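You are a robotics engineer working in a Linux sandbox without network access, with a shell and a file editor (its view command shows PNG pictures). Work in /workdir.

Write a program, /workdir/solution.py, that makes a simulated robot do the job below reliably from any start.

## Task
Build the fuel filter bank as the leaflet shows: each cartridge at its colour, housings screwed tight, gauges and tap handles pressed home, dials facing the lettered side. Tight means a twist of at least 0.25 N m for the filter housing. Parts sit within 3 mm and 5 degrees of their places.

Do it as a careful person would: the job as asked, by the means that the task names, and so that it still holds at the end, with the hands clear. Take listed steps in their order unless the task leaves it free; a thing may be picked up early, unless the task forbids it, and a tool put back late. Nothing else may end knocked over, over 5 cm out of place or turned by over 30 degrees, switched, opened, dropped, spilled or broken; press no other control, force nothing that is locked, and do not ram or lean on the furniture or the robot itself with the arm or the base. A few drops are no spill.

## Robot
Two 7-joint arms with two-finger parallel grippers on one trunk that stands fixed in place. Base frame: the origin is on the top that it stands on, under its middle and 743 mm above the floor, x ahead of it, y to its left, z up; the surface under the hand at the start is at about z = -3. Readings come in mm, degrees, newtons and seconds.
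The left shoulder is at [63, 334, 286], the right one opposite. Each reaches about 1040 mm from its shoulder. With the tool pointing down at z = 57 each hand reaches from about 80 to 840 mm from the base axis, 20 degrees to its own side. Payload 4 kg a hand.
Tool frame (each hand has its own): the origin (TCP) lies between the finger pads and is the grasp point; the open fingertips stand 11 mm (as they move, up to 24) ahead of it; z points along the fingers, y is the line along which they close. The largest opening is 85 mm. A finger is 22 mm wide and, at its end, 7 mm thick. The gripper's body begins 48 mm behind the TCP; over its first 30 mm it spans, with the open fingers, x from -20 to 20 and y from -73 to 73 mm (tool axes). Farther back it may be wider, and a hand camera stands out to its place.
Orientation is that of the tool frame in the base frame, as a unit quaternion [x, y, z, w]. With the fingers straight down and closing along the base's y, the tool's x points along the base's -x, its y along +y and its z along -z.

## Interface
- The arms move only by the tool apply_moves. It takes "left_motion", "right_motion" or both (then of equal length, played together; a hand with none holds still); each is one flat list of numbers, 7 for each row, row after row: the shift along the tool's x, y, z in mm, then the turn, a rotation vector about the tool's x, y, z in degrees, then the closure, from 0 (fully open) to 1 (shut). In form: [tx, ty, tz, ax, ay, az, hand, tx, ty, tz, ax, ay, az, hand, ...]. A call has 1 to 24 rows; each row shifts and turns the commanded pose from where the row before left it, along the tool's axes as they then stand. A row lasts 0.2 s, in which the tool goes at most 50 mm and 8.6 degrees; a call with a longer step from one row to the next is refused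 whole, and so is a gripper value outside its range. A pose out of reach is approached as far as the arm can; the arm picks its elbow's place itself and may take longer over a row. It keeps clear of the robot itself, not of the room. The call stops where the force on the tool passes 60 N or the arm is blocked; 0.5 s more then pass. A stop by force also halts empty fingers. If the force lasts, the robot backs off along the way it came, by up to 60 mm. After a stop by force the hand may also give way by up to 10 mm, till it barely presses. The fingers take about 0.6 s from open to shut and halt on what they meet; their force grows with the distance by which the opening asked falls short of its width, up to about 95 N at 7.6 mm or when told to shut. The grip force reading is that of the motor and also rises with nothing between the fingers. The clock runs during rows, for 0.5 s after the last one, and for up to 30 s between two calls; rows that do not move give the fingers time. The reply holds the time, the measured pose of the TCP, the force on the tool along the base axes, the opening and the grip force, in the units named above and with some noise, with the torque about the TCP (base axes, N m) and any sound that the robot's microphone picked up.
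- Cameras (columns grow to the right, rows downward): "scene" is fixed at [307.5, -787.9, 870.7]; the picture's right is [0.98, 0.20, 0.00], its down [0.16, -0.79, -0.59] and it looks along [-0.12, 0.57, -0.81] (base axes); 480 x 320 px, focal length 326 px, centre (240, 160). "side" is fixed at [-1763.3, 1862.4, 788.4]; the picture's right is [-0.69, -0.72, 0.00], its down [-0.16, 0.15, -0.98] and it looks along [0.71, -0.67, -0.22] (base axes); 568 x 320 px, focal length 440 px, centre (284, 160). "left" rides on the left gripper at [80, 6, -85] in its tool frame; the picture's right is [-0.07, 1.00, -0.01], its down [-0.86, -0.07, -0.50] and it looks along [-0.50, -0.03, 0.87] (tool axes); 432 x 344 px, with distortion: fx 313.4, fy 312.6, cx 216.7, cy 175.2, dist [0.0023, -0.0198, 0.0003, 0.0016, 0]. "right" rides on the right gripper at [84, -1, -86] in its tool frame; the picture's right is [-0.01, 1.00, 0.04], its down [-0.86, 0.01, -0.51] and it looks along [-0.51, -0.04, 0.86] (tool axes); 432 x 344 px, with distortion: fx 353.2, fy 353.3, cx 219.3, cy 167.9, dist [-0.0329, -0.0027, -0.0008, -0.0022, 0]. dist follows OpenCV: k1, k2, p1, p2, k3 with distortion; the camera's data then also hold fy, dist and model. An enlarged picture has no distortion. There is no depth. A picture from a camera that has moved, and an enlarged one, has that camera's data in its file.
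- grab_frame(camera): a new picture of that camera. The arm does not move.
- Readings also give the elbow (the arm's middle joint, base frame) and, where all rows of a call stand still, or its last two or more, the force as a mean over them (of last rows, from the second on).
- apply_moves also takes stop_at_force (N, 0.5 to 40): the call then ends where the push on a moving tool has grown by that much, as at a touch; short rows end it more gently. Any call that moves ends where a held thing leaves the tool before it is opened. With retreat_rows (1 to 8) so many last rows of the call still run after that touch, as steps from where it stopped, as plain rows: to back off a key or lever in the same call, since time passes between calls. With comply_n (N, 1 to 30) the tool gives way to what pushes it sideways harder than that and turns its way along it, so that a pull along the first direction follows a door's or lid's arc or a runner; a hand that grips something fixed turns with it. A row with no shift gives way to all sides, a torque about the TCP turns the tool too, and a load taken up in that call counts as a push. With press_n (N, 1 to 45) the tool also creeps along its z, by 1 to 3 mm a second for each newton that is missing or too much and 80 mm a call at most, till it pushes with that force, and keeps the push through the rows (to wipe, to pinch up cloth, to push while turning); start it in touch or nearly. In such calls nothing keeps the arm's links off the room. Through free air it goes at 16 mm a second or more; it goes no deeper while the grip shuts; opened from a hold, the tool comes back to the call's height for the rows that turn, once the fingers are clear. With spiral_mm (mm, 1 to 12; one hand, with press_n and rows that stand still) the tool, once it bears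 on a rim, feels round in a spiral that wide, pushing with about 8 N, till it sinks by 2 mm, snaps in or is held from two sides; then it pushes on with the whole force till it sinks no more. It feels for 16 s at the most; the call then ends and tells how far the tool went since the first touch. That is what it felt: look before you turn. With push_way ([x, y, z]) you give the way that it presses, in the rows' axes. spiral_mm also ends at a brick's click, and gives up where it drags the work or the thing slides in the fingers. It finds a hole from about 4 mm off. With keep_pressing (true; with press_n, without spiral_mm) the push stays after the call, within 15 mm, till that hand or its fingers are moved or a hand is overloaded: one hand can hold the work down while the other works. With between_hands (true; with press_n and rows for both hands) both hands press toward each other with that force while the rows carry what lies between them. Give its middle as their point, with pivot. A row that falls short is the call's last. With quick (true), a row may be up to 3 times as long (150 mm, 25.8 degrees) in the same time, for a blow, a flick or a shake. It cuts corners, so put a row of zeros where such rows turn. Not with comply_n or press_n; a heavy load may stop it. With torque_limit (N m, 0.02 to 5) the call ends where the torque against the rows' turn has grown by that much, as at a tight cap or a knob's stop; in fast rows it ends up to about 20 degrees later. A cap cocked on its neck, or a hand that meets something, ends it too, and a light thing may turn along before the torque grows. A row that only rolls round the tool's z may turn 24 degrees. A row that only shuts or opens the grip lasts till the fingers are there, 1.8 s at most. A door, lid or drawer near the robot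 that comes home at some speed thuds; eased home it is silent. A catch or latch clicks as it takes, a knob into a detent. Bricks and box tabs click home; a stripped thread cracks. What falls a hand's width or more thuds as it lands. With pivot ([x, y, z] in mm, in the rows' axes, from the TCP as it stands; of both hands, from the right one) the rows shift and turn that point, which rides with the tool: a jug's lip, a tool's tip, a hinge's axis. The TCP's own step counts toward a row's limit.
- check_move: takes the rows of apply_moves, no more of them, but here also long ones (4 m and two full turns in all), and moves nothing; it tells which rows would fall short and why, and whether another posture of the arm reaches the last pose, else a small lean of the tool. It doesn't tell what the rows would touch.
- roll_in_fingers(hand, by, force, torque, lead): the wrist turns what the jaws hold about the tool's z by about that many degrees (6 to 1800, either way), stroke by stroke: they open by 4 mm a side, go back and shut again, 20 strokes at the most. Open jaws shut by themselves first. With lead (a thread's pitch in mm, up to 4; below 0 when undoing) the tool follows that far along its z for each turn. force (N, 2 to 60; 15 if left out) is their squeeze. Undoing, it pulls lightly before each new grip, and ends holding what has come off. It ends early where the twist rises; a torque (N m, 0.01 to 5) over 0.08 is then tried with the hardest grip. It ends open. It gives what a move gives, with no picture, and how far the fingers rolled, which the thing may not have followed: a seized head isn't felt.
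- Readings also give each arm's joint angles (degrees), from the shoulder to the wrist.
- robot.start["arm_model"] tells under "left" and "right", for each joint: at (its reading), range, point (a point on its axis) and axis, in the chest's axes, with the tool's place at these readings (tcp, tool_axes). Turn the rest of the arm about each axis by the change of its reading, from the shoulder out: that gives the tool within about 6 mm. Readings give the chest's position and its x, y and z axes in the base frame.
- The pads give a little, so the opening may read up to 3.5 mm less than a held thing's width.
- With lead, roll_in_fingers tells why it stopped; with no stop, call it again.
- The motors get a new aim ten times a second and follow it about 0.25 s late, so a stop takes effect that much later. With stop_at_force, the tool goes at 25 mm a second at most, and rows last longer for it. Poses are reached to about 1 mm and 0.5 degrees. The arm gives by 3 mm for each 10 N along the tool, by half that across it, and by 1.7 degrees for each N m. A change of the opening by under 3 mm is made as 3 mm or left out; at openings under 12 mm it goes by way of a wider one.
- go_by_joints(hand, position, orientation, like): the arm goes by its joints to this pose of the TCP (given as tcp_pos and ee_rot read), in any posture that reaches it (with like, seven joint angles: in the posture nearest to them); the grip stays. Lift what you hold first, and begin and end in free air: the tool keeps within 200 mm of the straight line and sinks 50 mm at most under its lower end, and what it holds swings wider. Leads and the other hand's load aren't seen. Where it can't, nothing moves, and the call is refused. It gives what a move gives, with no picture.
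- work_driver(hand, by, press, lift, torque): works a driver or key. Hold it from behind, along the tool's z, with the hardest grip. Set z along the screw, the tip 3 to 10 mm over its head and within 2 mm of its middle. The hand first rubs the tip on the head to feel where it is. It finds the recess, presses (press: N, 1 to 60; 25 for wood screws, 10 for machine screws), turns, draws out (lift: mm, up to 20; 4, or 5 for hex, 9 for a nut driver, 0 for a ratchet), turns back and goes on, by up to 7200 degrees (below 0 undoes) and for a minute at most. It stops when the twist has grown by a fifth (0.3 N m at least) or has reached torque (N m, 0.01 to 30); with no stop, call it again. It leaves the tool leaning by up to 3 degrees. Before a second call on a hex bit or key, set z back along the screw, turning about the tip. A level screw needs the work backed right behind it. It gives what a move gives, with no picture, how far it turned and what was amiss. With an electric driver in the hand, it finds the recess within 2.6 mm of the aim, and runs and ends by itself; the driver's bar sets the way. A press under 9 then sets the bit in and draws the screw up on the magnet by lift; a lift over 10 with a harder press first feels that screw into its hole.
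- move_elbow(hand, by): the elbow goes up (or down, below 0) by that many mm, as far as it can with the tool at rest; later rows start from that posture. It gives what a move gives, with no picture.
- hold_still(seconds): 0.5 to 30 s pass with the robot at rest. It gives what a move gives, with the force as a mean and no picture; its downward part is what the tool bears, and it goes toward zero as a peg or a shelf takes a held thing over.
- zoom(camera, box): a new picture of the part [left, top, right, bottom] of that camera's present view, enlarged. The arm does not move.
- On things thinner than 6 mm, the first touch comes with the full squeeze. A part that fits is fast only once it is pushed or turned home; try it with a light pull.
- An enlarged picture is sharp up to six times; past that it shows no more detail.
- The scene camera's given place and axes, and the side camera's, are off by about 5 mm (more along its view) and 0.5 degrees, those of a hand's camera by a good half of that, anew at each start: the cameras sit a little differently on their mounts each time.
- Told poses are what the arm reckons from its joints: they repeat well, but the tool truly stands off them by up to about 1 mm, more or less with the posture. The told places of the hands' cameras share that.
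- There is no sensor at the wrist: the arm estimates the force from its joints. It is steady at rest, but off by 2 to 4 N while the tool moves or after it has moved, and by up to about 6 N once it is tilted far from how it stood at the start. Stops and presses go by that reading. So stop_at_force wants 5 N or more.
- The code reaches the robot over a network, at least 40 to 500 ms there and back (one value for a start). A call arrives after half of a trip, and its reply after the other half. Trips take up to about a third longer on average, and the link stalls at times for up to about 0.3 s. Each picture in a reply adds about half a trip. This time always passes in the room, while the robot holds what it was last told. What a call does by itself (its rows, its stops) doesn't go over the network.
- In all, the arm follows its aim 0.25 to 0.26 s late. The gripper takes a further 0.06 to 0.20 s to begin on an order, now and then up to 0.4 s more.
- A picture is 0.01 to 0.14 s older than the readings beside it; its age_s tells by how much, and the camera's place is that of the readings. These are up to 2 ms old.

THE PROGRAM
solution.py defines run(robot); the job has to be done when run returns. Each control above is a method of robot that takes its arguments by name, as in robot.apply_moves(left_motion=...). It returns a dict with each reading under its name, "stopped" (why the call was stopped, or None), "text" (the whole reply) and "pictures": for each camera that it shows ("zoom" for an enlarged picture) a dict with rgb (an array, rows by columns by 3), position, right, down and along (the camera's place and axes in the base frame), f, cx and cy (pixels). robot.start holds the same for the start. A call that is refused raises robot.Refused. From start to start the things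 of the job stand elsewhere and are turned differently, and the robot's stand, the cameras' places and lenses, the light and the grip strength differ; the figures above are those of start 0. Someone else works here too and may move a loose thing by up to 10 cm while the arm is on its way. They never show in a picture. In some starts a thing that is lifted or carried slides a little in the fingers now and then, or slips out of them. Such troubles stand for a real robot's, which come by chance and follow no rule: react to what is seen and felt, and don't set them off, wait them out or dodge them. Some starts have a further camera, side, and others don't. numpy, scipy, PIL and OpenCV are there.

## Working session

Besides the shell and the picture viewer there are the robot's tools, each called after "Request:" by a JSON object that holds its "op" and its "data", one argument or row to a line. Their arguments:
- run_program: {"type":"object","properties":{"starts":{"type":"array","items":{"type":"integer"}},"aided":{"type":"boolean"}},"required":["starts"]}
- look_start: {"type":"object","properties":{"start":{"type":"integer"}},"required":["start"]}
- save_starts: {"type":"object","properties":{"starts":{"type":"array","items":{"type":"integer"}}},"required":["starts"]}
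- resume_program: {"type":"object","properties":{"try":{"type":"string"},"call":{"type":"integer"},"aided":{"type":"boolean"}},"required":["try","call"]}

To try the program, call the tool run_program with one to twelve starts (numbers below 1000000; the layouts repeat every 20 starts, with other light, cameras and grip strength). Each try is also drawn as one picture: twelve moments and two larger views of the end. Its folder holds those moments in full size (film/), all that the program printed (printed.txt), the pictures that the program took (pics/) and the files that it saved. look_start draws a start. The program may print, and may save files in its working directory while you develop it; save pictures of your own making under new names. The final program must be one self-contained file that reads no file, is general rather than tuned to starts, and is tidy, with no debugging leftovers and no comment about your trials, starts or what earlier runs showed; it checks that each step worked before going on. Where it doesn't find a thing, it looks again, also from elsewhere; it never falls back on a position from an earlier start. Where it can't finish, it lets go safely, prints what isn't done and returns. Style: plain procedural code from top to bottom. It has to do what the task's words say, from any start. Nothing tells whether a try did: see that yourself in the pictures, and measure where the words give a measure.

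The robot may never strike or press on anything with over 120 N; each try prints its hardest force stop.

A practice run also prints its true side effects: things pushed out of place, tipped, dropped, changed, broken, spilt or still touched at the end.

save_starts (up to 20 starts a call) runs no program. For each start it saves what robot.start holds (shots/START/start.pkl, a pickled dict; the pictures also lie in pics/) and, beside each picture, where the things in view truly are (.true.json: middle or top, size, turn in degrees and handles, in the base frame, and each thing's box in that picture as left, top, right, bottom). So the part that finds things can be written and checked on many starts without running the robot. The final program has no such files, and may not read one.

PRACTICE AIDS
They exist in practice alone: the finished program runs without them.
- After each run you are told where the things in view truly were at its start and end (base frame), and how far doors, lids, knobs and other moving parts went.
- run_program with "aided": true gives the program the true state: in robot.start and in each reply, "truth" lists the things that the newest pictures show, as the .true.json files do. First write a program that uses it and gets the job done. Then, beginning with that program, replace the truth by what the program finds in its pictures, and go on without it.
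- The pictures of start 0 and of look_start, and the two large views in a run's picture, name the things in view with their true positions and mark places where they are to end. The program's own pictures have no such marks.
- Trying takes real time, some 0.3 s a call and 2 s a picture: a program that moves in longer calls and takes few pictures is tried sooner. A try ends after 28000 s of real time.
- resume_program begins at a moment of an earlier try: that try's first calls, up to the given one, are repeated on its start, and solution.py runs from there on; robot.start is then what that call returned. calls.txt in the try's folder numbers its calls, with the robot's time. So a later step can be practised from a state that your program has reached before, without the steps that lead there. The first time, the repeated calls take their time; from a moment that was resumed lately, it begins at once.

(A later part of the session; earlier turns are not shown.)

```bash
cd /workdir && cat src/p4a_scan.py src/p4b_find.py
```

```text
# ---------------------------------------------------------------- searching pictures for shapes

# Ranges of log(red / green), log(blue / green) and log brightness, all measured against the bench's grey.
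PAINTS = {
    "red": ((0.5, 3), (-0.75, 0.3), (-9, 9)),
    "yellow": ((0.0, 0.42), (-3, -0.55), (-9, 9)),
    "blue": ((-2, -0.08), (0.22, 3), (-9, 9)),
    "green": ((-3, -0.33), (-2, 0.1), (-9, 9)),
    "moss": ((-0.5, -0.06), (-0.35, 0.06), (-9, 9)),
    "amber": ((0.03, 0.4), (-0.5, -0.05), (-9, 9)),
    "brass": ((0.08, 0.9), (-3, -0.4), (-9, 9)),
    "tan": ((0.09, 0.9), (-3, -0.12), (-9, 9)),
    "white": ((-0.1, 0.2), (-0.22, 0.15), (0.08, 9)),
    "paper": ((0.02, 0.35), (-0.3, 0.06), (-0.3, 9)),
    "steel": ((-0.1, 0.25), (-0.25, 0.15), (-9, 9)),
    "dark": ((-0.15, 0.4), (-0.45, 0.25), (-9, -0.08)),
    "black": ((-0.3, 0.4), (-0.4, 0.3), (-9, -0.8)),
}
DIRECTIONS = 8


def tint_of(view):
    red, green, blue = np.log(cv2.GaussianBlur(view["rgb"].astype(np.float32), (0, 0), 0.8) + 8).transpose(2, 0, 1)
    return np.dstack([red - green, blue - green, green])


def learn_grey(views):
    """Takes the commonest colour in each camera's views as the bench's grey."""
    for hand in {view["hand"] for view in views}:
        tints = np.vstack([tint_of(view)[:200:5, ::5, :2].reshape(-1, 2) for view in views if view["hand"] == hand])
        grey = np.median(tints, axis=0)
        W["grey"][hand] = np.median(tints[norm(tints - grey) < 0.12], axis=0)


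def prepare(view, screens=()):
    """Adds maps to a view: what the robot and the screens leave seen, where each paint is, and edges by direction."""
    hidden = np.pad(np.zeros(view["size"][::-1] - 2, np.uint8), 1, constant_values=1)
    for solid in screens_in(view, STAND + list(screens)):
        local = skin([solid])
        uv = pixels(view, local[local[:, 2] > 10])
        if len(uv) > 2:
            cv2.fillConvexPoly(hidden, cv2.convexHull(uv.astype(np.int32)), 1)
    view["seen"] = cv2.dilate(hidden, np.ones((7, 7))) == 0
    tint = tint_of(view) - np.r_[W["grey"][view["hand"]], 0]
    grey = view["seen"] & (norm(tint[..., :2]) < 0.08)
    tint[..., 2] -= np.median(tint[grey, 2] if grey.mean() > 0.05 else tint[..., 2])
    tint[(view["rgb"] > 240).all(-1), :2] = 0
    view["paints"] = np.array([((tint > low) & (tint < high)).all(-1)
                               for low, high in map(np.transpose, PAINTS.values())])
    dx, dy = view["slopes"]
    edges = []
    for angle in np.arange(DIRECTIONS, dtype=np.float32) * np.float32(np.pi / DIRECTIONS):
        across, along = norm(dx * np.cos(angle) + dy * np.sin(angle)), norm(dx * np.sin(angle) - dy * np.cos(angle))
        strength = np.maximum(across - along, 0) ** 2
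        edges.append((255 * strength / (strength + 16) * view["seen"]).astype(np.uint8))
    view["edges"] = [np.array([cv2.dilate(layer, np.ones((size, size))) for layer in edges]) for size in (1, 3, 5)]
    return view


def tally(view, maps, layers, points):
    """The mean of the maps' layers at those points of each set that are seen, and the share that is seen."""
    u, v = np.moveaxis(np.clip(project(view, points) + 0.5, 0, view["size"] - 1).astype(int), -1, 0)
    seen = view["seen"][v, u]
    return (maps[layers, v, u] * seen).sum(-1) / np.maximum(seen.sum(-1), 1), seen.mean(-1)


def paint_match(view, probes, pose, spots=np.zeros((1, 3))):
    layers = [list(PAINTS).index(paint) for paint, _ in probes]
    return tally(view, view["paints"], layers, apply(pose, [point for _, point in probes]) + spots[:, None])


def edge_match(view, shape, pose, spots=np.zeros((1, 3)), slack=0, count=200):
    boundless = dict(view, centre=np.array([5000, 5000]), size=np.array([10000, 10000]))
    points, normals = outline(shape, inv(eye_of(view)) @ pose, boundless, [])
    if not len(points):
        return np.zeros(len(spots)), np.zeros(len(spots))
    chosen = np.linspace(0, len(points) - 1, min(count, len(points))).astype(int)
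    layers = np.rint(heading(normals[chosen].T) * DIRECTIONS / 180).astype(int) % DIRECTIONS
    match, seen = tally(view, view["edges"][slack], layers, apply(pose, points[chosen]) + spots[:, None])
    return match / 255, seen


def spots_under(view, uv, heights):
    """Where the rays through these pixels come down to these heights."""
    eye = eye_of(view)
    rays = np.column_stack([(uv - view["centre"]) / view["f"], np.ones(len(uv))]) @ eye[:3, :3].T
    return eye[:3, 3] + rays * ((heights - eye[2, 3]) / np.minimum(rays[:, 2], -0.05))[:, None]


def scan(view, shape, probes, rests, spots):
    """Tries the shape in each resting pose at each spot. Returns the best (score, pose) of each cell and rest."""
    found = []
    for rest in rests:
        paint, seen = paint_match(view, probes, rest, spots)
        good = (paint >= 0.6) & (seen >= 0.6)
        paint, near = paint[good], spots[good]
        cells = np.floor(near[:, :2] / 90) @ (1, 1000)
        for inside in (cells == number for number in np.unique(cells)):
            middle = near[inside].mean(0)
            edge, seen = edge_match(view, shape, shift(*middle) @ rest, near[inside] - middle, 1, 48)
            scores = edge * (1 + paint[inside]) / 2 * (seen >= 0.75)
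            for _ in range(3):
                best = np.argmax(scores)
                if scores[best] > 0.3:
                    found.append((scores[best], shift(*near[inside][best]) @ rest))
                    scores[norm(near[inside] - near[inside][best]) < 15] = 0
    return found


def pooled(matches):
    """The mean of (match, share seen) pairs from several views, by what each has seen."""
    return sum(match * seen for match, seen in matches) / (0.1 + sum(seen for _, seen in matches))


def likeness(views, shape, probes, pose):
    """How well edges and colours agree with the shape at this pose, from 0 to 1, over the views that show it."""
    pairs = [(edge_match(view, shape, pose), paint_match(view, probes, pose)) for view in views]
    return float(np.sum(pooled([(edge * paint, seen * probed) for (edge, seen), (paint, probed) in pairs])))


def grid(xs, ys, z):
    return np.array(list(itertools.product(xs, ys, [z])), float)


def floor_under(points):
    """The height of the bench, the tray or the bank under each point."""
    heights = np.full(np.shape(points)[:-1], W["bench"])
    for solid in W["bank_tops"] + W["tray"][:1]:
        over = distance(solid, points * (1, 1, 0) + solid["pose"][:3, 3] * UP) < 0
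        heights = np.where(over, np.maximum(heights, solid["pose"][2, 3] + solid["half"][2]), heights)
    return heights


# ---------------------------------------------------------------- finding the bank, the tray and the leaflet

# Search widths of fits, in pixels.
FINE = (8, 5, 3, 2, 2)
WIDE = (16, 12) + FINE


def showing(views, shape, pose, share):
    return [view for view in views if edge_match(view, shape, pose)[1][0] > share]


def slide_to_fit(views, shape, pose, spread):
    """Fits the place, the heading and the scale of a thing that stands level."""
    def moved(values):
        return pose @ shift(*values[:3]) @ turn(z=values[3]) @ magnify(1 + values[4])

    terms = [(shape, view, lambda values, eye=inv(eye_of(view)): eye @ moved(values), screens_in(view, STAND))
             for view in showing(views, shape, pose, 0.1)]
    return moved(fit(terms, spread, FINE)[0])


def find_fixture(name, views, plates, shape, probes, rests, spots, spread):
    """The pose and scale of a large thing: searched for by its paint and its plates, then fitted with its shape."""
    found = []
    for rest in rests:
        ahead = spots
        for probe in (probes[::3], probes):
            ahead = ahead[pooled([paint_match(view, probe, rest, ahead) for view in views]) > 0.4]
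        if len(ahead):
            middle = np.median(ahead, axis=0)
            scores = pooled([edge_match(view, plates, shift(*middle) @ rest, ahead - middle, 2, 60) for view in views])
            scores *= 1 + pooled([paint_match(view, probes, rest, ahead) for view in views])
            found.append((scores.max(), shift(*ahead[np.argmax(scores)]) @ rest))
    poses = [slide_to_fit(views, shape, pose, spread) for _, pose in sorted(found, key=lambda item: -item[0])[:6]]
    scores = [likeness(views, shape, probes, pose) for pose in poses]
    log(name, np.round(scores, 2), [np.round(p[:2, 3]) for p in poses])
    require(max(scores, default=0) > 0.25, f"the {name} is not seen")
    pose = slide_to_fit(views, shape, poses[np.argmax(scores)], spread)
    scale = norm(pose[:3, 0])
    log(name, "scale", scale, pose[:3, 3], heading(pose[:3, 0]))
    return pose @ magnify(1 / scale), scale


def find_bank(views):
    probes = ([("tan", at[:3, 3] + (side, 0, 9)) for at in TAPS + SOCKETS for side in (-7, 7)]
              + [("dark", (x, y, -29.4)) for x in (-80, 80) for y in (-50, 50)]
              + [("steel", (x, 0, 0)) for x in (-110, 110)])
    rests = [turn(z=spin) @ magnify(scale) @ shift(z=BANK_HEIGHT)
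             for spin in range(-117, -62, 3) for scale in np.arange(0.9, 1.24, 0.04)]
    spots = grid(range(140, 440, 5), range(-480, 481, 5), W["bench"])
    W["bank"], W["scale"] = find_fixture("bank", views, BANK_PLATES, BANK_EDGES, probes, rests, spots,
                                         (5, 5, 6, 2, 0.04))


def pad_term(view, error):
    """A term for fit() that lays the open pads on a view; error(parameters) is how the camera sits off its place."""
    mount = np.mean(W["mounts"][view["hand"]], axis=0)
    return pad_edges(), view, lambda values: inv(error(values)) @ mount, []


def calibrate_on_pads(views):
    """A first measure of how a camera sits, from its views of its own finger pads."""
    terms, spread = [pad_term(view, six) for view in views], (3, 3, 4, 0.1, 0.1, 0.3)
    across, along = np.arange(-7.5, 8, 2.5), range(-12, 13, 3)
    tries = [fit(terms, spread, (16, 12, 8, 5, 3), (*offset, 0, 0, 0))
             for offset in itertools.product(across, across, along)]
    tries = [fit(terms, spread, FINE, values) for values, _ in sorted(tries, key=lambda t: -sum(t[1]))[:20]]
    values, _ = max(tries, key=lambda t: sum(t[1]))
    log("pads", np.round(values, 2), np.round(_, 2), sum(norm(t[0] - values) < 0.5 for t in tries))
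    W["lens_error"][views[0]["hand"]] = six(values)


def calibrate(views, pad_views):
    """Fits the bank's pose and scale and how each camera sits, to views of the bank and of the finger pads."""
    bank = W["bank"] @ magnify(W["scale"])
    errors = {"left": lambda values: six(values[7:13]), "right": lambda values: six(values[13:19])}

    def bank_at(values):
        return bank @ six(values) @ magnify(1 + values[6])

    terms = [(BANK_EDGES, view, lambda values, v=view: inv(v["told"] @ errors[v["hand"]](values)) @ bank_at(values),
              screens_in(view, STAND)) for view in showing(views, BANK_EDGES, bank, 0.25)]
    terms += [pad_term(view, errors[view["hand"]]) for view in pad_views]
    guess = np.concatenate([np.zeros(7)] + [np.r_[e[:3, 3], turn_of(e)] for e in map(W["lens_error"].get, HANDS)])
    spread = (5, 5, 8, 0.05, 0.05, 2, 0.04) + (3, 3, 4, 0.3, 0.3, 0.3) * 2
    values, shares = fit(terms, spread, (8, 8) + FINE, guess)
    note("calibrate", terms, values, shares)
    require(np.median(shares) > 0.55, "the bank is not clearly seen")
    W["lens_error"] = {hand: errors[hand](values) for hand in HANDS}
    W["scale"] = norm(bank_at(values)[:3, 0])
    W["bank"] = bank_at(values) @ magnify(1 / W["scale"])
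    W["bench"] = W["bank"][2, 3] - BANK_HEIGHT * W["scale"]
    W["shapes"] = {kind: scaled(shape, W["scale"]) for kind, shape in SHAPES.items()}


def surroundings(right, left):
    """Walls for the arms to keep inside of: behind the bench and at its two ends."""
    return [block((840, 0, 500), (100, 1500, 900))] + [block((300, y, 500), (900, 100, 900))
                                                       for y in (right - 100, left + 100)]


def find_tray(views):
    wood = [("tan", (x, y, 0)) for x in (-90, 0, 90) for y in (-50, 60)]
    rests = [turn(z=spin) @ magnify(W["scale"]) @ shift(z=TRAY_HEIGHT) for spin in range(-135, -44, 3)]
    spots = grid(range(110, 560, 4), W["bank"][1, 3] + np.arange(-640, 640, 4), W["bench"])
    pose, size = find_fixture("tray", views, TRAY[:1], TRAY[:6], wood, rests, spots, (5, 5, 0.01, 2, 0.01))
    W["tray"] = placed(scaled(TRAY, size), pose)


def follow_tray(views):
    """Brings the place of the loose tray up to date, if these views show enough of it."""
    views = showing(views, W["tray"][:1], np.eye(4), 0.6)
    if views:
        with contextlib.suppress(Setback):
            find_tray(views)


def find_leaflet(views):
    margin = [("paper", apply(LEAFLET[0]["pose"], (x, -137, 0))) for x in range(-180, 181, 72)]
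    rests = [turn(z=spin) @ magnify(size) for spin in range(-112, -67, 2) for size in (0.94, 1, 1.06, 1.12)]
    spots = grid(range(400, 640, 4), W["bank"][1, 3] + np.arange(-240, 240, 5), W["bench"])
    pose, size = find_fixture("leaflet", views, LEAFLET[:1], LEAFLET[:1], margin, rests, spots, (5, 5, 0.01, 2, 0.03))
    W["leaflet"] = placed(scaled(LEAFLET, size), pose)


# ---------------------------------------------------------------- finding the parts

PART_LIST = {("ring", None): 3, ("tube", None): 3, ("cartridge", "yellow"): 1, ("cartridge", "red"): 1,
             ("cartridge", "blue"): 1, ("plug", None): 3, ("housing", None): 3, ("handle", "red"): 1,
             ("handle", "green"): 1, ("gauge", None): 2}

# The ways in which each kind can rest on a flat top: its turn about x and y, and the turn about the vertical
# after which it looks the same again. The rare ones come of a fall.
USUAL_RESTS = {"ring": [(0, 0, 1)], "tube": [(0, 0, 1)], "cartridge": [(0, 0, 1)], "plug": [(0, 0, 1)],
               "housing": [(0, 0, 1), (90, 0, 360)], "handle": [(0, 0, 180), (180, 0, 180), (90, 0, 360)],
               "gauge": [(90, 0, 360)]}
RARE_RESTS = {"ring": [], "tube": [(90, 0, 180)], "cartridge": [(90, 0, 180)],
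              "plug": [(180, 0, 1), (45, 0, 360), (131.5, 0, 360)], "housing": [(180, 0, 1)], "handle": [(0, 46, 360)],
              "gauge": [(-90, 0, 360), (0, 69, 360), (0, 0, 180)]}


def height_of(kind):
    return corners_of(W["shapes"][kind])[:, 2].max()


def middle_of(part):
    return apply(part["pose"], (0, 0, height_of(part["kind"]) / 2))


def sort_of(thing):
    return thing["kind"], thing["colour"]


def swapped(part):
    """The part's pose with its ends swapped."""
    return part["pose"] @ shift(z=height_of(part["kind"])) @ turn(x=180)


def resting_poses(kind, rare):
    """For each way of resting, the poses with the part's middle at the origin, and the height of that middle."""
    for x, y, period in USUAL_RESTS[kind] + RARE_RESTS[kind] * rare:
        pose = turn(x, y) @ shift(z=-height_of(kind) / 2)
        step = 15 if kind in ("plug", "handle") else 7.5
        yield ([turn(z=spin) @ pose for spin in np.arange(0, period, step)],
               -corners_of(placed(W["shapes"][kind], pose))[:, 2].min())


def probes_of(kind, colour, pose):
    """Points of a part, and the paint that is seen in their direction."""
    def circle(paint, z, radius):
        return [(paint, apply(turn(z=spin), (radius, 0, z))) for spin in range(0, 360, 90)]

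    def along_top(paint, heights):
        return [(paint, apply(shift(z=z) @ turn(z=spin), 23 * pose[2, :3])) for z in heights for spin in (-25, 25)]

    upright, face_up = abs(pose[2, 2]) > 0.9, pose[2, 1] < -0.7
    probes = {"ring": circle("dark", 2.5, 22.2),
              "tube": (circle("black", 65, 1.5) if upright else circle("steel", 20, 3)) + circle("steel", 55, 7),
              "cartridge": circle(colour, 12, 11.5) + circle(colour, 60, 11.5),
              "plug": circle("white", 13, 11) + circle("white", 18, 2),
              "housing": (circle("amber", 98, 11) + circle("amber", 50, 20) + circle("moss", 82, 23.5) if upright else
                          along_top("moss", (3, 12, 82, 88)) + along_top("amber", (20, 50, 95))),
              "handle": circle(colour, 6, 3) + [(colour, (x, 0, 19)) for x in (-17, -8, 8, 17)],
              "gauge": [("brass", (0, 0, z)) for z in (3, 7, 11, 15)] + circle("white" if face_up else "dark", 42, 7)}
    return [(paint, np.array(point) * W["scale"]) for paint, point in probes[kind]]


def beside(part):
    """The solids round a part that rise above its foot."""
    centre, foot = middle_of(part), corners_of(shape_of(part))[:, 2].min()
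    return [solid for solid in obstacles(but=part)
            if distance(solid, centre) < 350 and corners_of([solid])[:, 2].max() > foot + 1.5]


def refine(part, views, spread, reaches, start=None):
    """The pose near the part's, or near start, that fits the views best, and how well it fits the worst of them."""
    start, centre = part["pose"] if start is None else start, middle_of(part)
    others = beside(part)
    terms = [(W["shapes"][part["kind"]], view,
              lambda values, eye=inv(eye_of(view)): eye @ nudge(start, values, centre),
              screens_in(view, others)) for view in views]
    values, shares = fit(terms, spread, reaches)
    return nudge(start, values, centre), min(shares, default=0)


def busy_pixels(view, paint, size):
    """Pixels with this paint and with edges of most directions within size pixels of them."""
    window = np.ones((size // 2 | 1,) * 2)
    maps = [view["paints"][list(PAINTS).index(paint)] & view["seen"], *(view["edges"][0] > 153)]
    near = [cv2.dilate(layer[::2, ::2].astype(np.uint8), window) for layer in maps]
    return 2 * np.argwhere((near[0] > 0) & (sum(near[1:]) > 4) & view["seen"][::2, ::2])[:, ::-1]


def has_room(part):
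    """Whether the part would not stick in the bench or in any other thing; a tube may stand on a peg of the tray."""
    axis = apply(part["pose"], np.linspace(0, height_of(part["kind"]), 9)[:, None] * UP)
    points = np.vstack([skin(shape_of(part)), axis])
    solids = [solid for solid in obstacles() if all(solid is not peg for peg in W["tray"][6:9])]
    return clearance(points, solids, 0.0) > -5 and corners_of(shape_of(part))[:, 2].min() > W["bench"] - 4


def candidates(kind, colour, views, rare=False, near=None, within=1e4):
    """Parts of this sort that the views may show, each with a score."""
    shape, found = W["shapes"][kind], []
    for view in views:
        size = int(1.2 * max(height_of(kind), 50) * view["f"] / eye_of(view)[2, 3])
        uv = busy_pixels(view, probes_of(kind, colour, np.eye(4))[0][0], size)
        for rests, height in resting_poses(kind, rare):
            floors = floor_under(spots_under(view, uv, W["bench"] + height + 5))
            if kind == "ring":
                floors += RAIL_HEIGHT * W["scale"] * (np.abs(floors - W["bench"] - TRAY_HEIGHT * W["scale"]) < 2)
            spots = spots_under(view, uv, floors + height)
            spots = spots[(np.abs(spots[:, :2] - (330, W["bank"][1, 3])) < (380, 730)).all(1)]
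            spots = spots if near is None else spots[norm(spots - near) < within]
            found += scan(view, shape, probes_of(kind, colour, rests[0]), rests, spots)
    parts, tried = [], []
    for _, pose in sorted(found, key=lambda item: -item[0]):
        part = {"kind": kind, "colour": colour, "pose": pose, "done": False, "tried": []}
        rivals = [other for other in tried if norm(middle_of(other) - middle_of(part)) < 14]
        if len(rivals) > 3 or any(norm(turn_of(inv(other["pose"]) @ pose)) < 25 for other in rivals):
            continue
        tried.append(dict(part))
        if not has_room(part):
            continue
        seeing = [view for view in views if in_picture(view, project(view, middle_of(part)))]
        seeing = showing(seeing, shape, pose, 0.6)
        options = [(refine(part, seeing, spread, (4, 3, 2, 2))[0], handicap)
                   for spread, handicap in (((3, 3, 0.3, 0.3, 0.3, 6), 0), ((3, 3, 5, 6, 6, 6), 0.04))]
        scores = [likeness(seeing, shape, probes_of(kind, colour, p), p) - handicap for p, handicap in options]
        parts.append(dict(part, pose=options[np.argmax(scores)][0], score=max(scores)))
        if len(parts) >= 2 + 6 * rare + 5 * PART_LIST[kind, colour]:
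            break
    return parts
```

```bash
cd /workdir && cat src/p4c_survey.py src/p7_job.py
```

```text
# ---------------------------------------------------------------- looking the bench over

# Till the bench has been looked over, the arms stay above all that may stand on it.
UNSEEN = [block((500, 0, 60), (400, 1000, 70)), block((750, 0, 130), (250, 1000, 140))]

# For each sweep over the bench: the rows that the cameras aim at, and from how far.
SWEEPS = [((490, 330, 170), 440), ((560, 410, 260, 120), 380), ((650, 450, 290, 40), 480)]

# Bearings from which a flat thing's two faces are seen, counted from the normal of one of them.
BOTH_SIDES = np.array([0, 180, 35, -35, 145, -145])

# The way in which each label's log(red / green) and log(blue / green) differ from grey.
LABEL_HUES = {"yellow": (0.1, -1), "red": (1, 0.1), "blue": (-0.6, 0.8)}


def view_of(target, away, hands=None, points=None, margin=8.0, **angles):
    """A list with one view of the target, from the first free hand that gets there; empty if none does."""
    for hand in hands or (HANDS if target[1] >= 0 else HANDS[::-1]):
        if not W["held"][hand] and aim_camera(hand, np.array(target, float), away, **angles):
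            return [look(hand, points, margin)]
    return []


def sweep(xs, ys, away):
    return [view for y in ys for x in xs for view in view_of((x, y, W["bench"]), away)]


def look_at_pads(hand):
    return [look(hand, apply(tool(hand), corners_of([pad])), 8) for pad in pad_edges()[::2]]


def survey_fixtures(views, xs, away):
    """Finds the bank and what stands round it, and measures the cameras. Adds the views that it takes to the list."""
    views += sweep(xs, (-260, 260, 0), away)
    learn_grey(views)
    find_bank([prepare(view) for view in views])
    middle = W["bank"][1, 3]
    W["fixtures"] = UNSEEN + surroundings(middle - 820, middle + 820)
    for side in (-1, 1):
        end = side * middle + 520
        views += sweep(xs, side * np.linspace(260, end, 1 + max(0, int(np.ceil((end - 290) / 260))))[1:], away)
    pad_views = []
    for hand, spin in itertools.product(HANDS, (90, 270)):
        views += view_of(W["bank"][:3, 3], away - 90, [hand], spins=(spin - 30, spin, spin + 30))
        pad_views += look_at_pads(hand)
    for hand in HANDS:
        calibrate_on_pads([view for view in pad_views if view["hand"] == hand])
    learn_grey(views)
    calibrate([prepare(view) for view in views], pad_views)
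    find_tray(views)
    find_leaflet(views)


def all_rests(handle):
    """The poses in which a handle could rest at its spot with its bar heading the same way; they look much alike."""
    foot = corners_of(shape_of(handle))[:, 2].min()
    spot = shift(*middle_of(handle)[:2], foot) @ turn(z=heading(handle["pose"][:3, 0]))
    return [spot @ shift(z=up) @ pose for poses, up in resting_poses("handle", rare=True) for pose in poses[::12]]


def confirm(part, views):
    """Corrects a loose part's pose by close views. Returns how well the last of them shows it, from 0 to 1."""
    upright = abs(part["pose"][2, 2]) > 0.995
    turning = not upright or part["kind"] in SEAT_TURNS
    flat, leaning = (3, 3, 0.7, 0.3, 0.3, 4 if turning else 0.01), (4, 4, 3, 7, 7, 5)
    trials = [(part["pose"], flat, 0)]
    if part["kind"] in ("plug", "housing"):
        trials.append((swapped(part), flat, 0.03))
    if part["kind"] == "handle":
        trials += [(pose @ shift(off), flat, 0.03) for off in (0, 4, -4) for pose in all_rests(part)]
    if turning:
        trials += [(nudge(part["pose"], (0, 0, 0, 0, 0, spin), middle_of(part)), flat, 0.01) for spin in (-8, 8)]
    if not upright or part["kind"] in ("ring", "plug"):
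        trials += [(nudge(part["pose"], (0, 0, abs(x + y) / 5, x, y, 0), middle_of(part)), leaning, 0.08)
                   for x, y in ((0, 0), (16, 0), (-16, 0), (0, 16), (0, -16))]
    trials += [(shift(x, y) @ part["pose"], flat, 0.12) for x in (-4, 4) for y in (-4, 4)]
    results = []
    for pose, spread, handicap in trials:
        if any(score > 0.92 - handicap for score, _ in results):
            continue
        for view in views:
            reach = int(np.clip(4 * view["f"] / norm(eye_of(view)[:3, 3] - middle_of(part)), 8, 20))
            pose, share = refine(part, [view], spread, (reach, 12) + FINE, pose)
        results.append((share - handicap, pose))
    score, pose = max(results, key=lambda result: result[0])
    log("confirm", part["kind"], np.round(middle_of(part)), [round(r[0], 2) for r in results], np.round(middle_of(dict(part, pose=pose)) - middle_of(part), 1), np.round(turn_of(pose @ inv(part["pose"]))))
    note_part("confirm", part, views[-1], pose, score)
    if score > 0.5:
        part["pose"] = pose
    return score


def unhidden(part, view):
    """The share of a part's outline that nothing hides in this view."""
    shape, pose = W["shapes"][part["kind"]], inv(eye_of(view)) @ part["pose"]
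    free, whole = (len(outline(shape, pose, view, screens)[0]) for screens in (screens_in(view, beside(part)), []))
    return free / max(whole, 1)


def inspect(part):
    """Takes a close look at a part, from a second side if need be. Tells whether it is there."""
    for bearings in ((90, 135, 45, 180), (270, 225, 315, 0)):
        views = view_of(middle_of(part), 320, points=corners_of(shape_of(part)), leans=(22, 12), bearings=bearings)
        if views and confirm(part, views) * min(1, unhidden(part, views[0]) / 0.8) > 0.55:
            return True
    return False


def find_dial(gauge):
    """Looks at one face of a gauge, and turns its pose so that the printed face is the dial: the back is plain."""
    across, lying = heading(gauge["pose"][:3, 1]), abs(gauge["pose"][2, 1]) > 0.7
    for view in view_of(middle_of(gauge), 300, points=corners_of(shape_of(gauge)),
                        leans=(22, 12) if lying else (55, 40), bearings=across + BOTH_SIDES):
        if confirm(gauge, [view]) > 0.5:
            side = np.sign((inv(gauge["pose"]) @ eye_of(view))[1, 3])
            face = [(x, 9 * side, 41.7 + z) for x in range(-15, 16) for z in range(-15, 16) if np.hypot(x, z) < 15]
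            uv = project(view, apply(gauge["pose"] @ magnify(W["scale"]), face))
            contrast = np.hypot(*(sample(slope, uv[None])[0, :, 1] for slope in view["slopes"]))
            log("dial", side, np.round(np.percentile(contrast, (50, 80, 90, 95)), 1))
            if (np.percentile(contrast, 90) > 8) != (side < 0):
                gauge["pose"] = gauge["pose"] @ turn(z=180)


def loose_parts(seat=None):
    """The parts that lie about; given a seat, those that would fit it."""
    return [part for part in W["parts"] if not part["done"] and all(part is not held for held in W["held"].values())
            and (not seat or sort_of(part) == sort_of(seat))]


def forget(part):
    W["lost_at"].append(middle_of(part))
    W["parts"] = [other for other in W["parts"] if other is not part]


def vanished(views, but=None):
    """The loose parts that are not where they were, though these views would show them."""
    gone = []
    for part in loose_parts():
        shares = [refine(part, [view], (1.5, 1.5, 0.3, 0.3, 0.3, 2), (5, 3, 2))[1]
                  for view in showing(views, shape_of(part), np.eye(4), 0.9) if unhidden(part, view) > 0.75]
        if shares:
            log("still", part["kind"], np.round(middle_of(part)), np.round(shares, 2))
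        if max(shares, default=1) < 0.45 and part is not but:
            gone.append(part)
    return gone


def missing_sorts():
    return [sort for sort, count in PART_LIST.items() if sum(sort_of(part) == sort for part in W["parts"]) < count]


def take_stock(views, rare, near=None, within=1e4):
    """Brings the list of parts up to date by these views. What is not plain in them is looked at closely."""
    views = [prepare(view, W["leaflet"]) for view in views]
    if rare:
        follow_tray(views)
    for part in vanished(views):
        forget(part)
    found = [part for sort in missing_sorts() for part in candidates(*sort, views, rare, near, within)]
    doubts = 0
    for part in sorted(found, key=lambda candidate: -candidate["score"]):
        taken = any(norm(middle_of(other) - middle_of(part)) < 12 for other in W["parts"])
        if sort_of(part) not in missing_sorts() or taken or not has_room(part):
            continue
        log("candidate", sort_of(part), np.round(middle_of(part)), round(part["score"], 2))
        if part["score"] > 0.66 or part["score"] > 0.3 and doubts < 4 + 4 * rare and inspect(part) and has_room(part):
            W["parts"].append(part)
            if part["kind"] == "gauge":
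                find_dial(part)
        else:
            doubts += 1


def search():
    """Looks for the parts that are missing: round the spot where one got lost, then all over the bench."""
    for x, y, _ in itertools.islice(W["lost_at"], 6):
        if missing_sorts():
            spot, views = np.array([x, y, W["bench"]]), []
            for spin in (90, 270):
                views += view_of(spot, 360, spins=range(spin - 60, spin + 61, 30))
            take_stock(views, True, spot, 260)
    for xs, away in SWEEPS[1:] + SWEEPS[:1]:
        if missing_sorts():
            take_stock(sweep(xs, W["bank"][1, 3] + np.linspace(-560, 560, 6), away), rare=True)
    W["lost_at"] = []


def read_labels():
    """The colours of the labels under the three stations, from IN to OUT."""
    pose = W["bank"] @ magnify(W["scale"])
    patch = [(x, -43.5, z) for x in range(-27, 28, 3) for z in range(-24, -10, 3)]
    votes = dict.fromkeys(itertools.permutations(LABEL_HUES), 0.0)
    for lean, bearing in itertools.product((30, 18), (180, 140, 220)):
        for view in view_of(apply(pose, (0, -43.5, -17)), 380, points=corners_of(placed(BANK, pose)),
                            leans=(lean, 22), bearings=(bearing, bearing - 20, bearing + 20)):
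            prepare(view, [solid for part in W["parts"] for solid in shape_of(part)])
            hues = np.moveaxis(tint_of(view)[..., :2] - W["grey"][view["hand"]], -1, 0)
            labels = [tally(view, hues, [[0], [1]], apply(pose @ station, patch)) for station in STATIONS]
            for order in votes:
                votes[order] += sum(seen * hue @ LABEL_HUES[colour] for (hue, seen), colour in zip(labels, order))
        second, first = sorted(votes, key=votes.get)[-2:]
        log("labels", first, votes[first] - votes[second])
        if votes[first] > votes[second] + 0.6:
            return first
    raise Setback("the bank's labels cannot be read")


def survey():
    """Finds the bank, the tray, the leaflet and the parts, and reads the bank's labels."""
    for hand in HANDS:
        set_opening(hand, FULL_OPENING)
        calibrate_on_pads([look(hand)] + look_at_pads(hand))
    arms = corners_of([solid for hand in HANDS for solid in arm_shape(hand, joints(hand))])[:, 1]
    W["fixtures"] = UNSEEN + surroundings(min(-520, arms.min() - 45), max(520, arms.max() + 45))
    views = []
    for xs, away in SWEEPS:
        try:
            survey_fixtures(views, xs, away)
            break
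        except Setback as trouble:
            print(f"Looking again: {trouble}.")
    else:
        raise Setback("the bank, the tray and the leaflet were not all found")
    bank, middle = placed(scaled(BANK, W["scale"]), W["bank"]), W["bank"][1, 3]
    W.update(bank_tops=bank[:2], fixtures=bank + W["leaflet"] + surroundings(middle - 820, middle + 820))
    take_stock(views, rare=False)
    search()
    W["labels"] = read_labels()


# ---------------------------------------------------------------- the job

ATTEMPTS = 10


def list_seats():
    """The seats in the leaflet's order. Mouths are the heights above a seat at which its part enters something."""
    scale, top = W["scale"], BOSS_HEIGHT + 65.5

    def seat(kind, at, height, mouths, colour=None):
        return {"kind": kind, "colour": colour, "part": None, "home": False, "attempts": 0,
                "mouths": [(mouth - height) * scale for mouth in mouths],
                "let_go": mouths[0] * scale - 5 if kind == "ring" else 0.0,
                "pose": W["bank"] @ shift(*at[:2, 3] * scale, height * scale)}

    return ([seat("ring", at, 0, [33]) for at in STATIONS]
            + [seat("tube", at, BOSS_HEIGHT, [33]) for at in STATIONS]
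            + [seat("cartridge", at, BOSS_HEIGHT, [top], colour) for at, colour in zip(STATIONS, W["labels"])]
            + [seat("plug", at, top - 11.2, [top]) for at in STATIONS]
            + [seat("housing", at, 3.6, [top + 4, BOSS_HEIGHT]) for at in STATIONS]
            + [seat("handle", at, TAP_HEIGHT, [22.8], colour) for at, colour in zip(TAPS, ("red", "green"))]
            + [seat("gauge", at, 2.0, [SOCKET_HEIGHT]) for at in SOCKETS])


def free_hands():
    """Puts down what a hand still holds, and notes where a part has slipped out."""
    for hand in HANDS:
        part = W["held"][hand]
        if part:
            pause()
            if is_holding(hand):
                put_down(hand)
                continue
            part["pose"] = held_pose(hand)
            W["held"][hand] = None
            if part["seat"] and off_seat(part["pose"], part["seat"]) < 8:
                leave_on_seat(part)
            else:
                forget(part)


def best_pick(parts, seat):
    for part in parts:
        part["seat"] = seat
    return min(filter(None, map(pick_plan, parts)), key=lambda plan: plan["cost"], default=None)


def rearrange(wanted):
    """Moves a wanted part, or else the nearest part that crowds one, to free bench."""
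    def nearness(part):
        return min(norm(middle_of(part) - middle_of(other)) for other in wanted)

    for part in wanted:
        if not inspect(part):
            return forget(part)
    for part in sorted(loose_parts(), key=nearness):
        plan = nearness(part) < 150 and best_pick([part], None)
        if plan:
            pick_up(plan, wary=False)
            return put_down(plan["hand"])


def fill(seat):
    """Makes one attempt to fit a part to a seat."""
    free_hands()
    if not seat["part"]:
        if W["lost_at"] or not loose_parts(seat):
            search()
        if not loose_parts(seat):
            seat["attempts"] = ATTEMPTS
            raise Setback("none is to be found")
        wanted = [part for part in loose_parts(seat) if off_seat(part["pose"], seat) < 25] or loose_parts(seat)
        plan = best_pick(wanted, seat)
        if not plan:
            return rearrange(wanted)
        pick_up(plan, wary=seat["attempts"] <= 2)
        if not plan["hold"]["top"]:
            hand_over(plan["hand"])
        insert(plan["hand"] if plan["hold"]["top"] else OTHER[plan["hand"]])
    secure(seat["part"])
    seat["home"] = True


def build(seats):
    """Always works on the first seat whose part is not home, trying anew after a setback. Returns the seats left."""
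    while (left := [seat for seat in seats if not seat["home"]]) and left[0]["attempts"] < ATTEMPTS:
        left[0]["attempts"] += 1
        try:
            fill(left[0])
        except Setback as trouble:
            print(f"Setback with a {left[0]['kind']}: {trouble}.")
    return left


def stand_clear():
    """Frees the hands and draws both arms back from the work."""
    try:
        free_hands()
        for hand in HANDS:
            any(travel(hand, parked) for parked in parkings(hand, (0, 30, -30)))
    except Setback as trouble:
        print(f"The hands could not be drawn back: {trouble}.")


def begin(robot):
    W.update(robot=robot, now=robot.start, bench=-3.0, scale=1.0, shapes=SHAPES, parts=[], lost_at=[], fixtures=[],
             tray=[], held=dict.fromkeys(HANDS), closure=dict.fromkeys(HANDS, 1.0), grey={}, snapped=False,
             lens_error=dict.fromkeys(HANDS, np.eye(4)), mounts={hand: [] for hand in HANDS})
    W["aim"] = {hand: tool(hand) for hand in HANDS}


def run(robot):
    begin(robot)
    try:
        survey()
    except Setback as trouble:
        print(f"Nothing is fitted: {trouble}.")
        return
    left = build(list_seats())
    stand_clear()
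    names = [" ".join(filter(None, sort_of(seat)[::-1])) for seat in left]
    print(f"Not done: {', '.join(names)}." if left else "The filter bank is built.")
```

```bash
cd /workdir && cat src/p5_plan.py
```

```text
# ---------------------------------------------------------------- choosing how to hold a part

# How each kind is held while it is fitted: the height of the grip on the part, the width there, and how far
# the fingertips reach below that height.
TOP_HOLDS = {"tube": (54.5, 17.0, 11), "cartridge": (55.5, 32.7, 10), "plug": (20.3, 14.0, 4.2),
             "housing": (85.0, 47.5, 11), "handle": (17.0, 15.0, 8), "gauge": (44.0, 17.8, 9)}

# The turns about its axis that make no difference to a fitted part.
SEAT_TURNS = {"handle": (0, 180), "gauge": (0,)}
ANY_TURN = tuple(range(0, 360, 15))

# Holds for handing a part over or moving it, the best first: height, width, how far the fingertips must pass the
# part's axis, turns about that axis, angles between the hand and that axis, and turns of the hold about the part's y.
ACROSS, FROM_ABOVE, FROM_BELOW = (90, 105, 75, 120, 60, 135), (0, 15, 30), (180, 165, 150)
ALONG_X, ALONG_Y, SQUARE, END_TO_END = (90, 270), (0, 180), (0,), (90,)
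SIDE_HOLDS = {
    "ring": [],
    "tube": [(20, 17.0, 1.5, ANY_TURN, ACROSS, SQUARE), (32.7, 65.5, 3, ALONG_X, ACROSS, END_TO_END)],
    "cartridge": [(20, 32.7, 3, ANY_TURN, ACROSS, SQUARE), (32.7, 65.5, 5, ALONG_X, ACROSS, END_TO_END)],
    "plug": [(10, 30.6, 2, ANY_TURN, ACROSS, SQUARE), (5, 11.6, 1, ANY_TURN, FROM_BELOW, SQUARE)],
    "housing": [(42, 47.0, 5, ANY_TURN, ACROSS, SQUARE), (22, 47.0, 5, ANY_TURN, ACROSS, SQUARE),
                (13, 47.5, 5, ANY_TURN, FROM_BELOW, SQUARE)],
    "handle": [(17, 42.4, -1, ALONG_X, ACROSS + FROM_BELOW + FROM_ABOVE, SQUARE), (1, 15.0, -2, ALONG_X, (90,), SQUARE),
               (12.5, 25.1, 2, ALONG_X, ACROSS, END_TO_END), (5, 15.0, 2, ALONG_Y, FROM_BELOW, SQUARE)],
    "gauge": [(41.7, 38.9, -3, ALONG_X, ACROSS, (0, 12, -12, 24, -24, 36, -36)),
              (10.5, 15.8, 1.5, ANY_TURN, (90,), SQUARE), (30.6, 61.1, 2, ALONG_X, ACROSS, END_TO_END)],
}

APPROACH, LIFT, WAITING = 60.0, 100.0, 35.0


def make_hold(point, width, spin, tilt, depth, slack):
    """A hold: the tool's pose in the part's frame, the width held, and the opening with which the hand comes."""
    width *= W["scale"]
    pose = turn(z=spin) @ shift(*point) @ turn(y=180 + tilt) @ shift(z=depth - tip_reach(width))
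    return {"pose": pose, "width": width, "open": min(width + slack, FULL_OPENING), "tilt": tilt, "spin": spin}


def depth_for(drop, tilt):
    """How far leaning fingers go past a point when their rounded corners end so far below it."""
    return (drop - 4.6 - 6.3 * abs(np.sin(np.radians(tilt)))) / np.cos(np.radians(tilt)) + 4.6


def on_corner(tilt, width):
    """The pose of a hand that has its fingertips at the origin; if it leans, their lower corners."""
    return turn(y=180 + tilt) @ shift(10.9 * np.sign(tilt), 0, -tip_reach(width))


def ring_holds(slack):
    """Pinches of a ring's wall by the corners of leaning fingers: a finger's whole width would wedge in the ring."""
    width, radius = 5 * W["scale"], 22 * W["scale"]
    return [{"pose": turn(z=spin) @ shift(1.5, side * radius, 0.4) @ on_corner(tilt, width), "width": width,
             "open": width + slack, "tilt": tilt, "spin": spin, "top": True}
            for tilt, spin, side in itertools.product((32, 40, 47), ANY_TURN, (-1, 1))]


def top_holds(kind, slack):
    """Holds with which a part can be fitted. Leaning fingers take a low part with their lower corners."""
    if kind == "ring":
        return ring_holds(slack)
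    height, width, drop = TOP_HOLDS[kind]
    holds, spins = [], (0, 180) if kind in SEAT_TURNS else ANY_TURN
    for tilt, spin in itertools.product((0, 6, -6, 12, -12, 24, -24, 36, -36), spins):
        point = (-0.24 * tilt if drop < 5 else 0, 0, height * W["scale"])
        holds.append(dict(make_hold(point, width, spin, tilt, depth_for(drop * W["scale"], tilt), slack), top=True))
    return holds


def side_holds(kind, slack, pose):
    """Side holds of a part that lies in this pose: as deep as the floor under it allows, and shallower."""
    lowest = corners_of(placed(W["shapes"][kind], pose))[:, 2].min()
    holds = []
    for rank, (height, width, least, spins, tilts, rolls) in enumerate(SIDE_HOLDS[kind]):
        for spin, tilt, side, rolled in itertools.product(spins, tilts, (1, -1), rolls):
            hold = make_hold((0, 0, 0), width, spin, side * tilt, 0, slack)
            grip = shift(z=height * W["scale"]) @ turn(y=rolled) @ hold["pose"]
            if slant(pose @ grip) < 50:
                grip = grip @ shift(5 * (pose @ grip)[2, 0])
                tips = min(apply(pose @ grip, hand_skin(round(hold[gap])))[:, 2].min() for gap in ("width", "open"))
                deepest = min((tips - lowest - 2.2) / -(pose @ grip)[2, 2], 5 if tilt > 140 and kind == "plug" else 13)
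                holds += [dict(hold, pose=grip @ shift(z=depth), top=False, rank=rank + abs(rolled) / 30 + step)
                          for step, depth in enumerate(np.arange(deepest, least, -3))]
    return holds


def pushing_holds(kind, width):
    """Ways to set the fingertips on a part's top; leaning fingers do it with their lower corners."""
    return [{"pose": shift(2 * np.sign(tilt), 0, height_of(kind)) @ on_corner(tilt, width), "width": width,
             "open": width, "tilt": tilt, "turns": (0, 180) if kind in SEAT_TURNS else ANY_TURN}
            for tilt in (0, 6, -6, 12, -12, 18, -18)]


def hand_clearance(pose, hold, solids, limit=9.0):
    """The room round a hand that comes to this pose, shuts on the hold and rises."""
    wide, shut = hand_skin(round(hold["open"])), hand_skin(round(hold["width"]))
    for points in ([apply(pose, shut)] + [apply(pose @ shift(z=-back), wide) for back in (0, 20, 40, APPROACH)]
                   + [apply(shift(z=up) @ pose, shut) for up in (30, 65, LIFT)]):
        limit = clearance(points, solids, limit)
        if limit < 0:
            break
    return limit


def seat_plan(hand, part, hold):
    """The cheapest way for this hand to fit the part with this hold, or None."""
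    kind, seat = part["kind"], part["seat"]
    solids = obstacles(but=part)
    points = hand_skin(round(min(hold["open"], hold["width"] + 12)))
    options = []
    for spin in hold.get("turns") or SEAT_TURNS.get(kind, ANY_TURN):
        pose = shift(z=seat["let_go"]) @ seat["pose"] @ turn(z=spin) @ hold["pose"]
        outward = pose[:3, 3] - WRIST_TO_TCP * pose[:3, 2] - SHOULDERS[hand]
        twist = abs((heading(pose[:3, 0]) - heading(outward) + 180) % 360 - 180)
        along_bank = abs(pose[:3, 0] @ W["bank"][:3, 0]) if kind not in SEAT_TURNS else 0
        unwanted = abs((spin - hold.get("best_turn", spin) + 90) % 180 - 90)
        options.append((0.1 * twist + 25 * along_bank + 3 * unwanted + 0.2 * max(0, 300 - norm(outward)), spin, pose))
    for cost, spin, pose in sorted(options, key=lambda option: option[0]):
        if clearance(apply(shift(z=4) @ pose, points), solids, 2) < 1.5:
            continue
        angles = posture_for(hand, [shift(z=seat["mouths"][0] + WAITING) @ pose, pose])
        if angles is not None:
            return {"cost": cost + 2.5 * abs(hold["tilt"]), "goal": seat["pose"] @ turn(z=spin), "angles": angles}
    return None


def meeting_places(giver, part, hold, taken):
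    """Poses of the part at which the hands could meet, each from its own side; low over free bench comes first."""
    ways = {giver: hold["pose"][:3, 2], OTHER[giver]: taken["pose"][:3, 2]}
    sideways = ways["right"] - ways["left"]
    downward = ways["right"] + ways["left"] - 0.01 * hold["pose"][:3, 0]
    centred = inv(frame(taken["pose"][:3, 3], sideways, downward))
    solids, places = obstacles(but=part), []
    for x, y in itertools.product((250, 330, 410), (0, -90, 90)):
        crowding = 80 - clearance(np.array([[x, y, W["bench"] + 30]]), solids, 80)
        for z, spin, lean in itertools.product((130, 200, 280), (0, -25, 25), (0, 30)):
            pose = shift(x, y, z) @ turn(z=spin) @ turn(y=-lean) @ frame((0, 0, 0), (0, 1, 0), -UP) @ centred
            places.append((crowding + 0.4 * z + abs(spin) + lean + 0.1 * abs(y) + 0.1 * abs(x - 380), pose))
    return [pose for _, pose in sorted(places, key=lambda place: place[0])]


def handover_plan(giver, part, hold):
    """How the other hand can take the part by its top from this hold and fit it, or None."""
    taker, solids = OTHER[giver], obstacles(but=part)
    giving = placed(hand_shape(hold["width"]), hold["pose"])
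    options = []
    for taken in top_holds(part["kind"], 16):
        if abs(taken["tilt"]) <= 12 and taken["spin"] % 30 == hold["spin"] % 30 or part["kind"] in SEAT_TURNS:
            points = apply(taken["pose"], hand_skin(round(taken["open"])))
            gap = clearance(points, giving, 15)
            facing = taken["pose"][:3, 0] @ hold["pose"][:3, 2]
            if gap > 3:
                options.append((2.5 * abs(taken["tilt"]) - 3 * gap + 10 * abs(facing), taken))
    for cost, taken in sorted(options, key=lambda option: option[0])[:10]:
        fitting = seat_plan(taker, part, taken)
        if not fitting:
            continue
        for place in meeting_places(giver, part, hold, taken)[:60]:
            ways = {giver: [place @ hold["pose"] @ shift(z=-back) for back in (0, APPROACH)],
                    taker: [place @ taken["pose"] @ shift(z=-back) for back in (APPROACH, 0)]}
            points = np.vstack([apply(pose, hand_skin(60)) for poses in ways.values() for pose in poses])
            if clearance(points, solids, 30) < 30 or points[:, 2].min() < W["bench"] + 40:
                continue
            angles = {hand: posture_for(hand, poses) for hand, poses in ways.items()}
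            if all(a is not None for a in angles.values()):
                return {"cost": 130 + cost + fitting["cost"], "hold": taken, "angles": angles}
    return None


def equal_poses(part):
    """The part's pose, and that with its ends swapped where they are alike; x lies level where any turn will do."""
    poses = [part["pose"]]
    if part["kind"] in ("ring", "tube", "cartridge"):
        poses.append(swapped(part))
    if part["kind"] not in SEAT_TURNS:
        poses = [frame(p[:3, 3], p[:3, 2], np.cross(UP, p[:3, 2]) + (1e-4, 0, 0)) for p in poses]
    return poses


def pick_plan(part):
    """The cheapest hand and hold with which the part can be picked up and brought to its seat, or None."""
    kind, solids, options = part["kind"], obstacles(but=part), []
    around, foot = beside(part), corners_of(shape_of(part))[:, 2].min()
    for pose, slack in itertools.product(equal_poses(part), (8,) if kind == "ring" else (16, 7)):
        for hold in top_holds(kind, slack) + side_holds(kind, slack, pose):
            lean = slant(pose @ hold["pose"])
            cost = lean + (16 - slack) + (0 if hold["top"] else 20 * hold["rank"])
            if lean < 50:
                options.append((cost + (2.5 * abs(hold["tilt"]) if hold["top"] else 85), cost, pose, hold))
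    best, onward = None, {}
    for least, cost, pose, hold in sorted(options, key=lambda option: option[0]):
        if best and least > best["cost"] - 10:
            break
        at = pose @ hold["pose"]
        gap = hand_clearance(at, hold, around)
        squeeze = 5 * (9 - gap) + 15 * sum(norm(turn_of(inv(at) @ tried)) < 20 for tried in part["tried"])
        if gap < 1 or best and least + squeeze > best["cost"] - 10:
            continue
        points = apply(at, hand_skin(round(hold["width"])))
        if points[:, 2].min() < min(W["bench"], foot) or clearance(points, solids, 1) < 0:
            continue
        for hand in HANDS:
            angles = posture_for(hand, [at @ shift(z=-APPROACH), at, shift(z=LIFT) @ at])
            if angles is None:
                continue
            total = least + squeeze
            if part["seat"]:
                key = (hand, *inv(hold["pose"])[:3, 1 if kind in SEAT_TURNS else 2:].round(2).flat)
                if key not in onward:
                    onward[key] = (seat_plan if hold["top"] else handover_plan)(hand, part, hold)
                if not onward[key]:
                    continue
                following = onward[key]["angles"] if hold["top"] else onward[key]["angles"][hand]
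                total = cost + squeeze + onward[key]["cost"] + 0.08 * np.abs(angles - following).max()
            if not best or total < best["cost"]:
                best = {"cost": total, "part": part, "hand": hand, "hold": hold, "pose": pose, "angles": angles}
    return best
```

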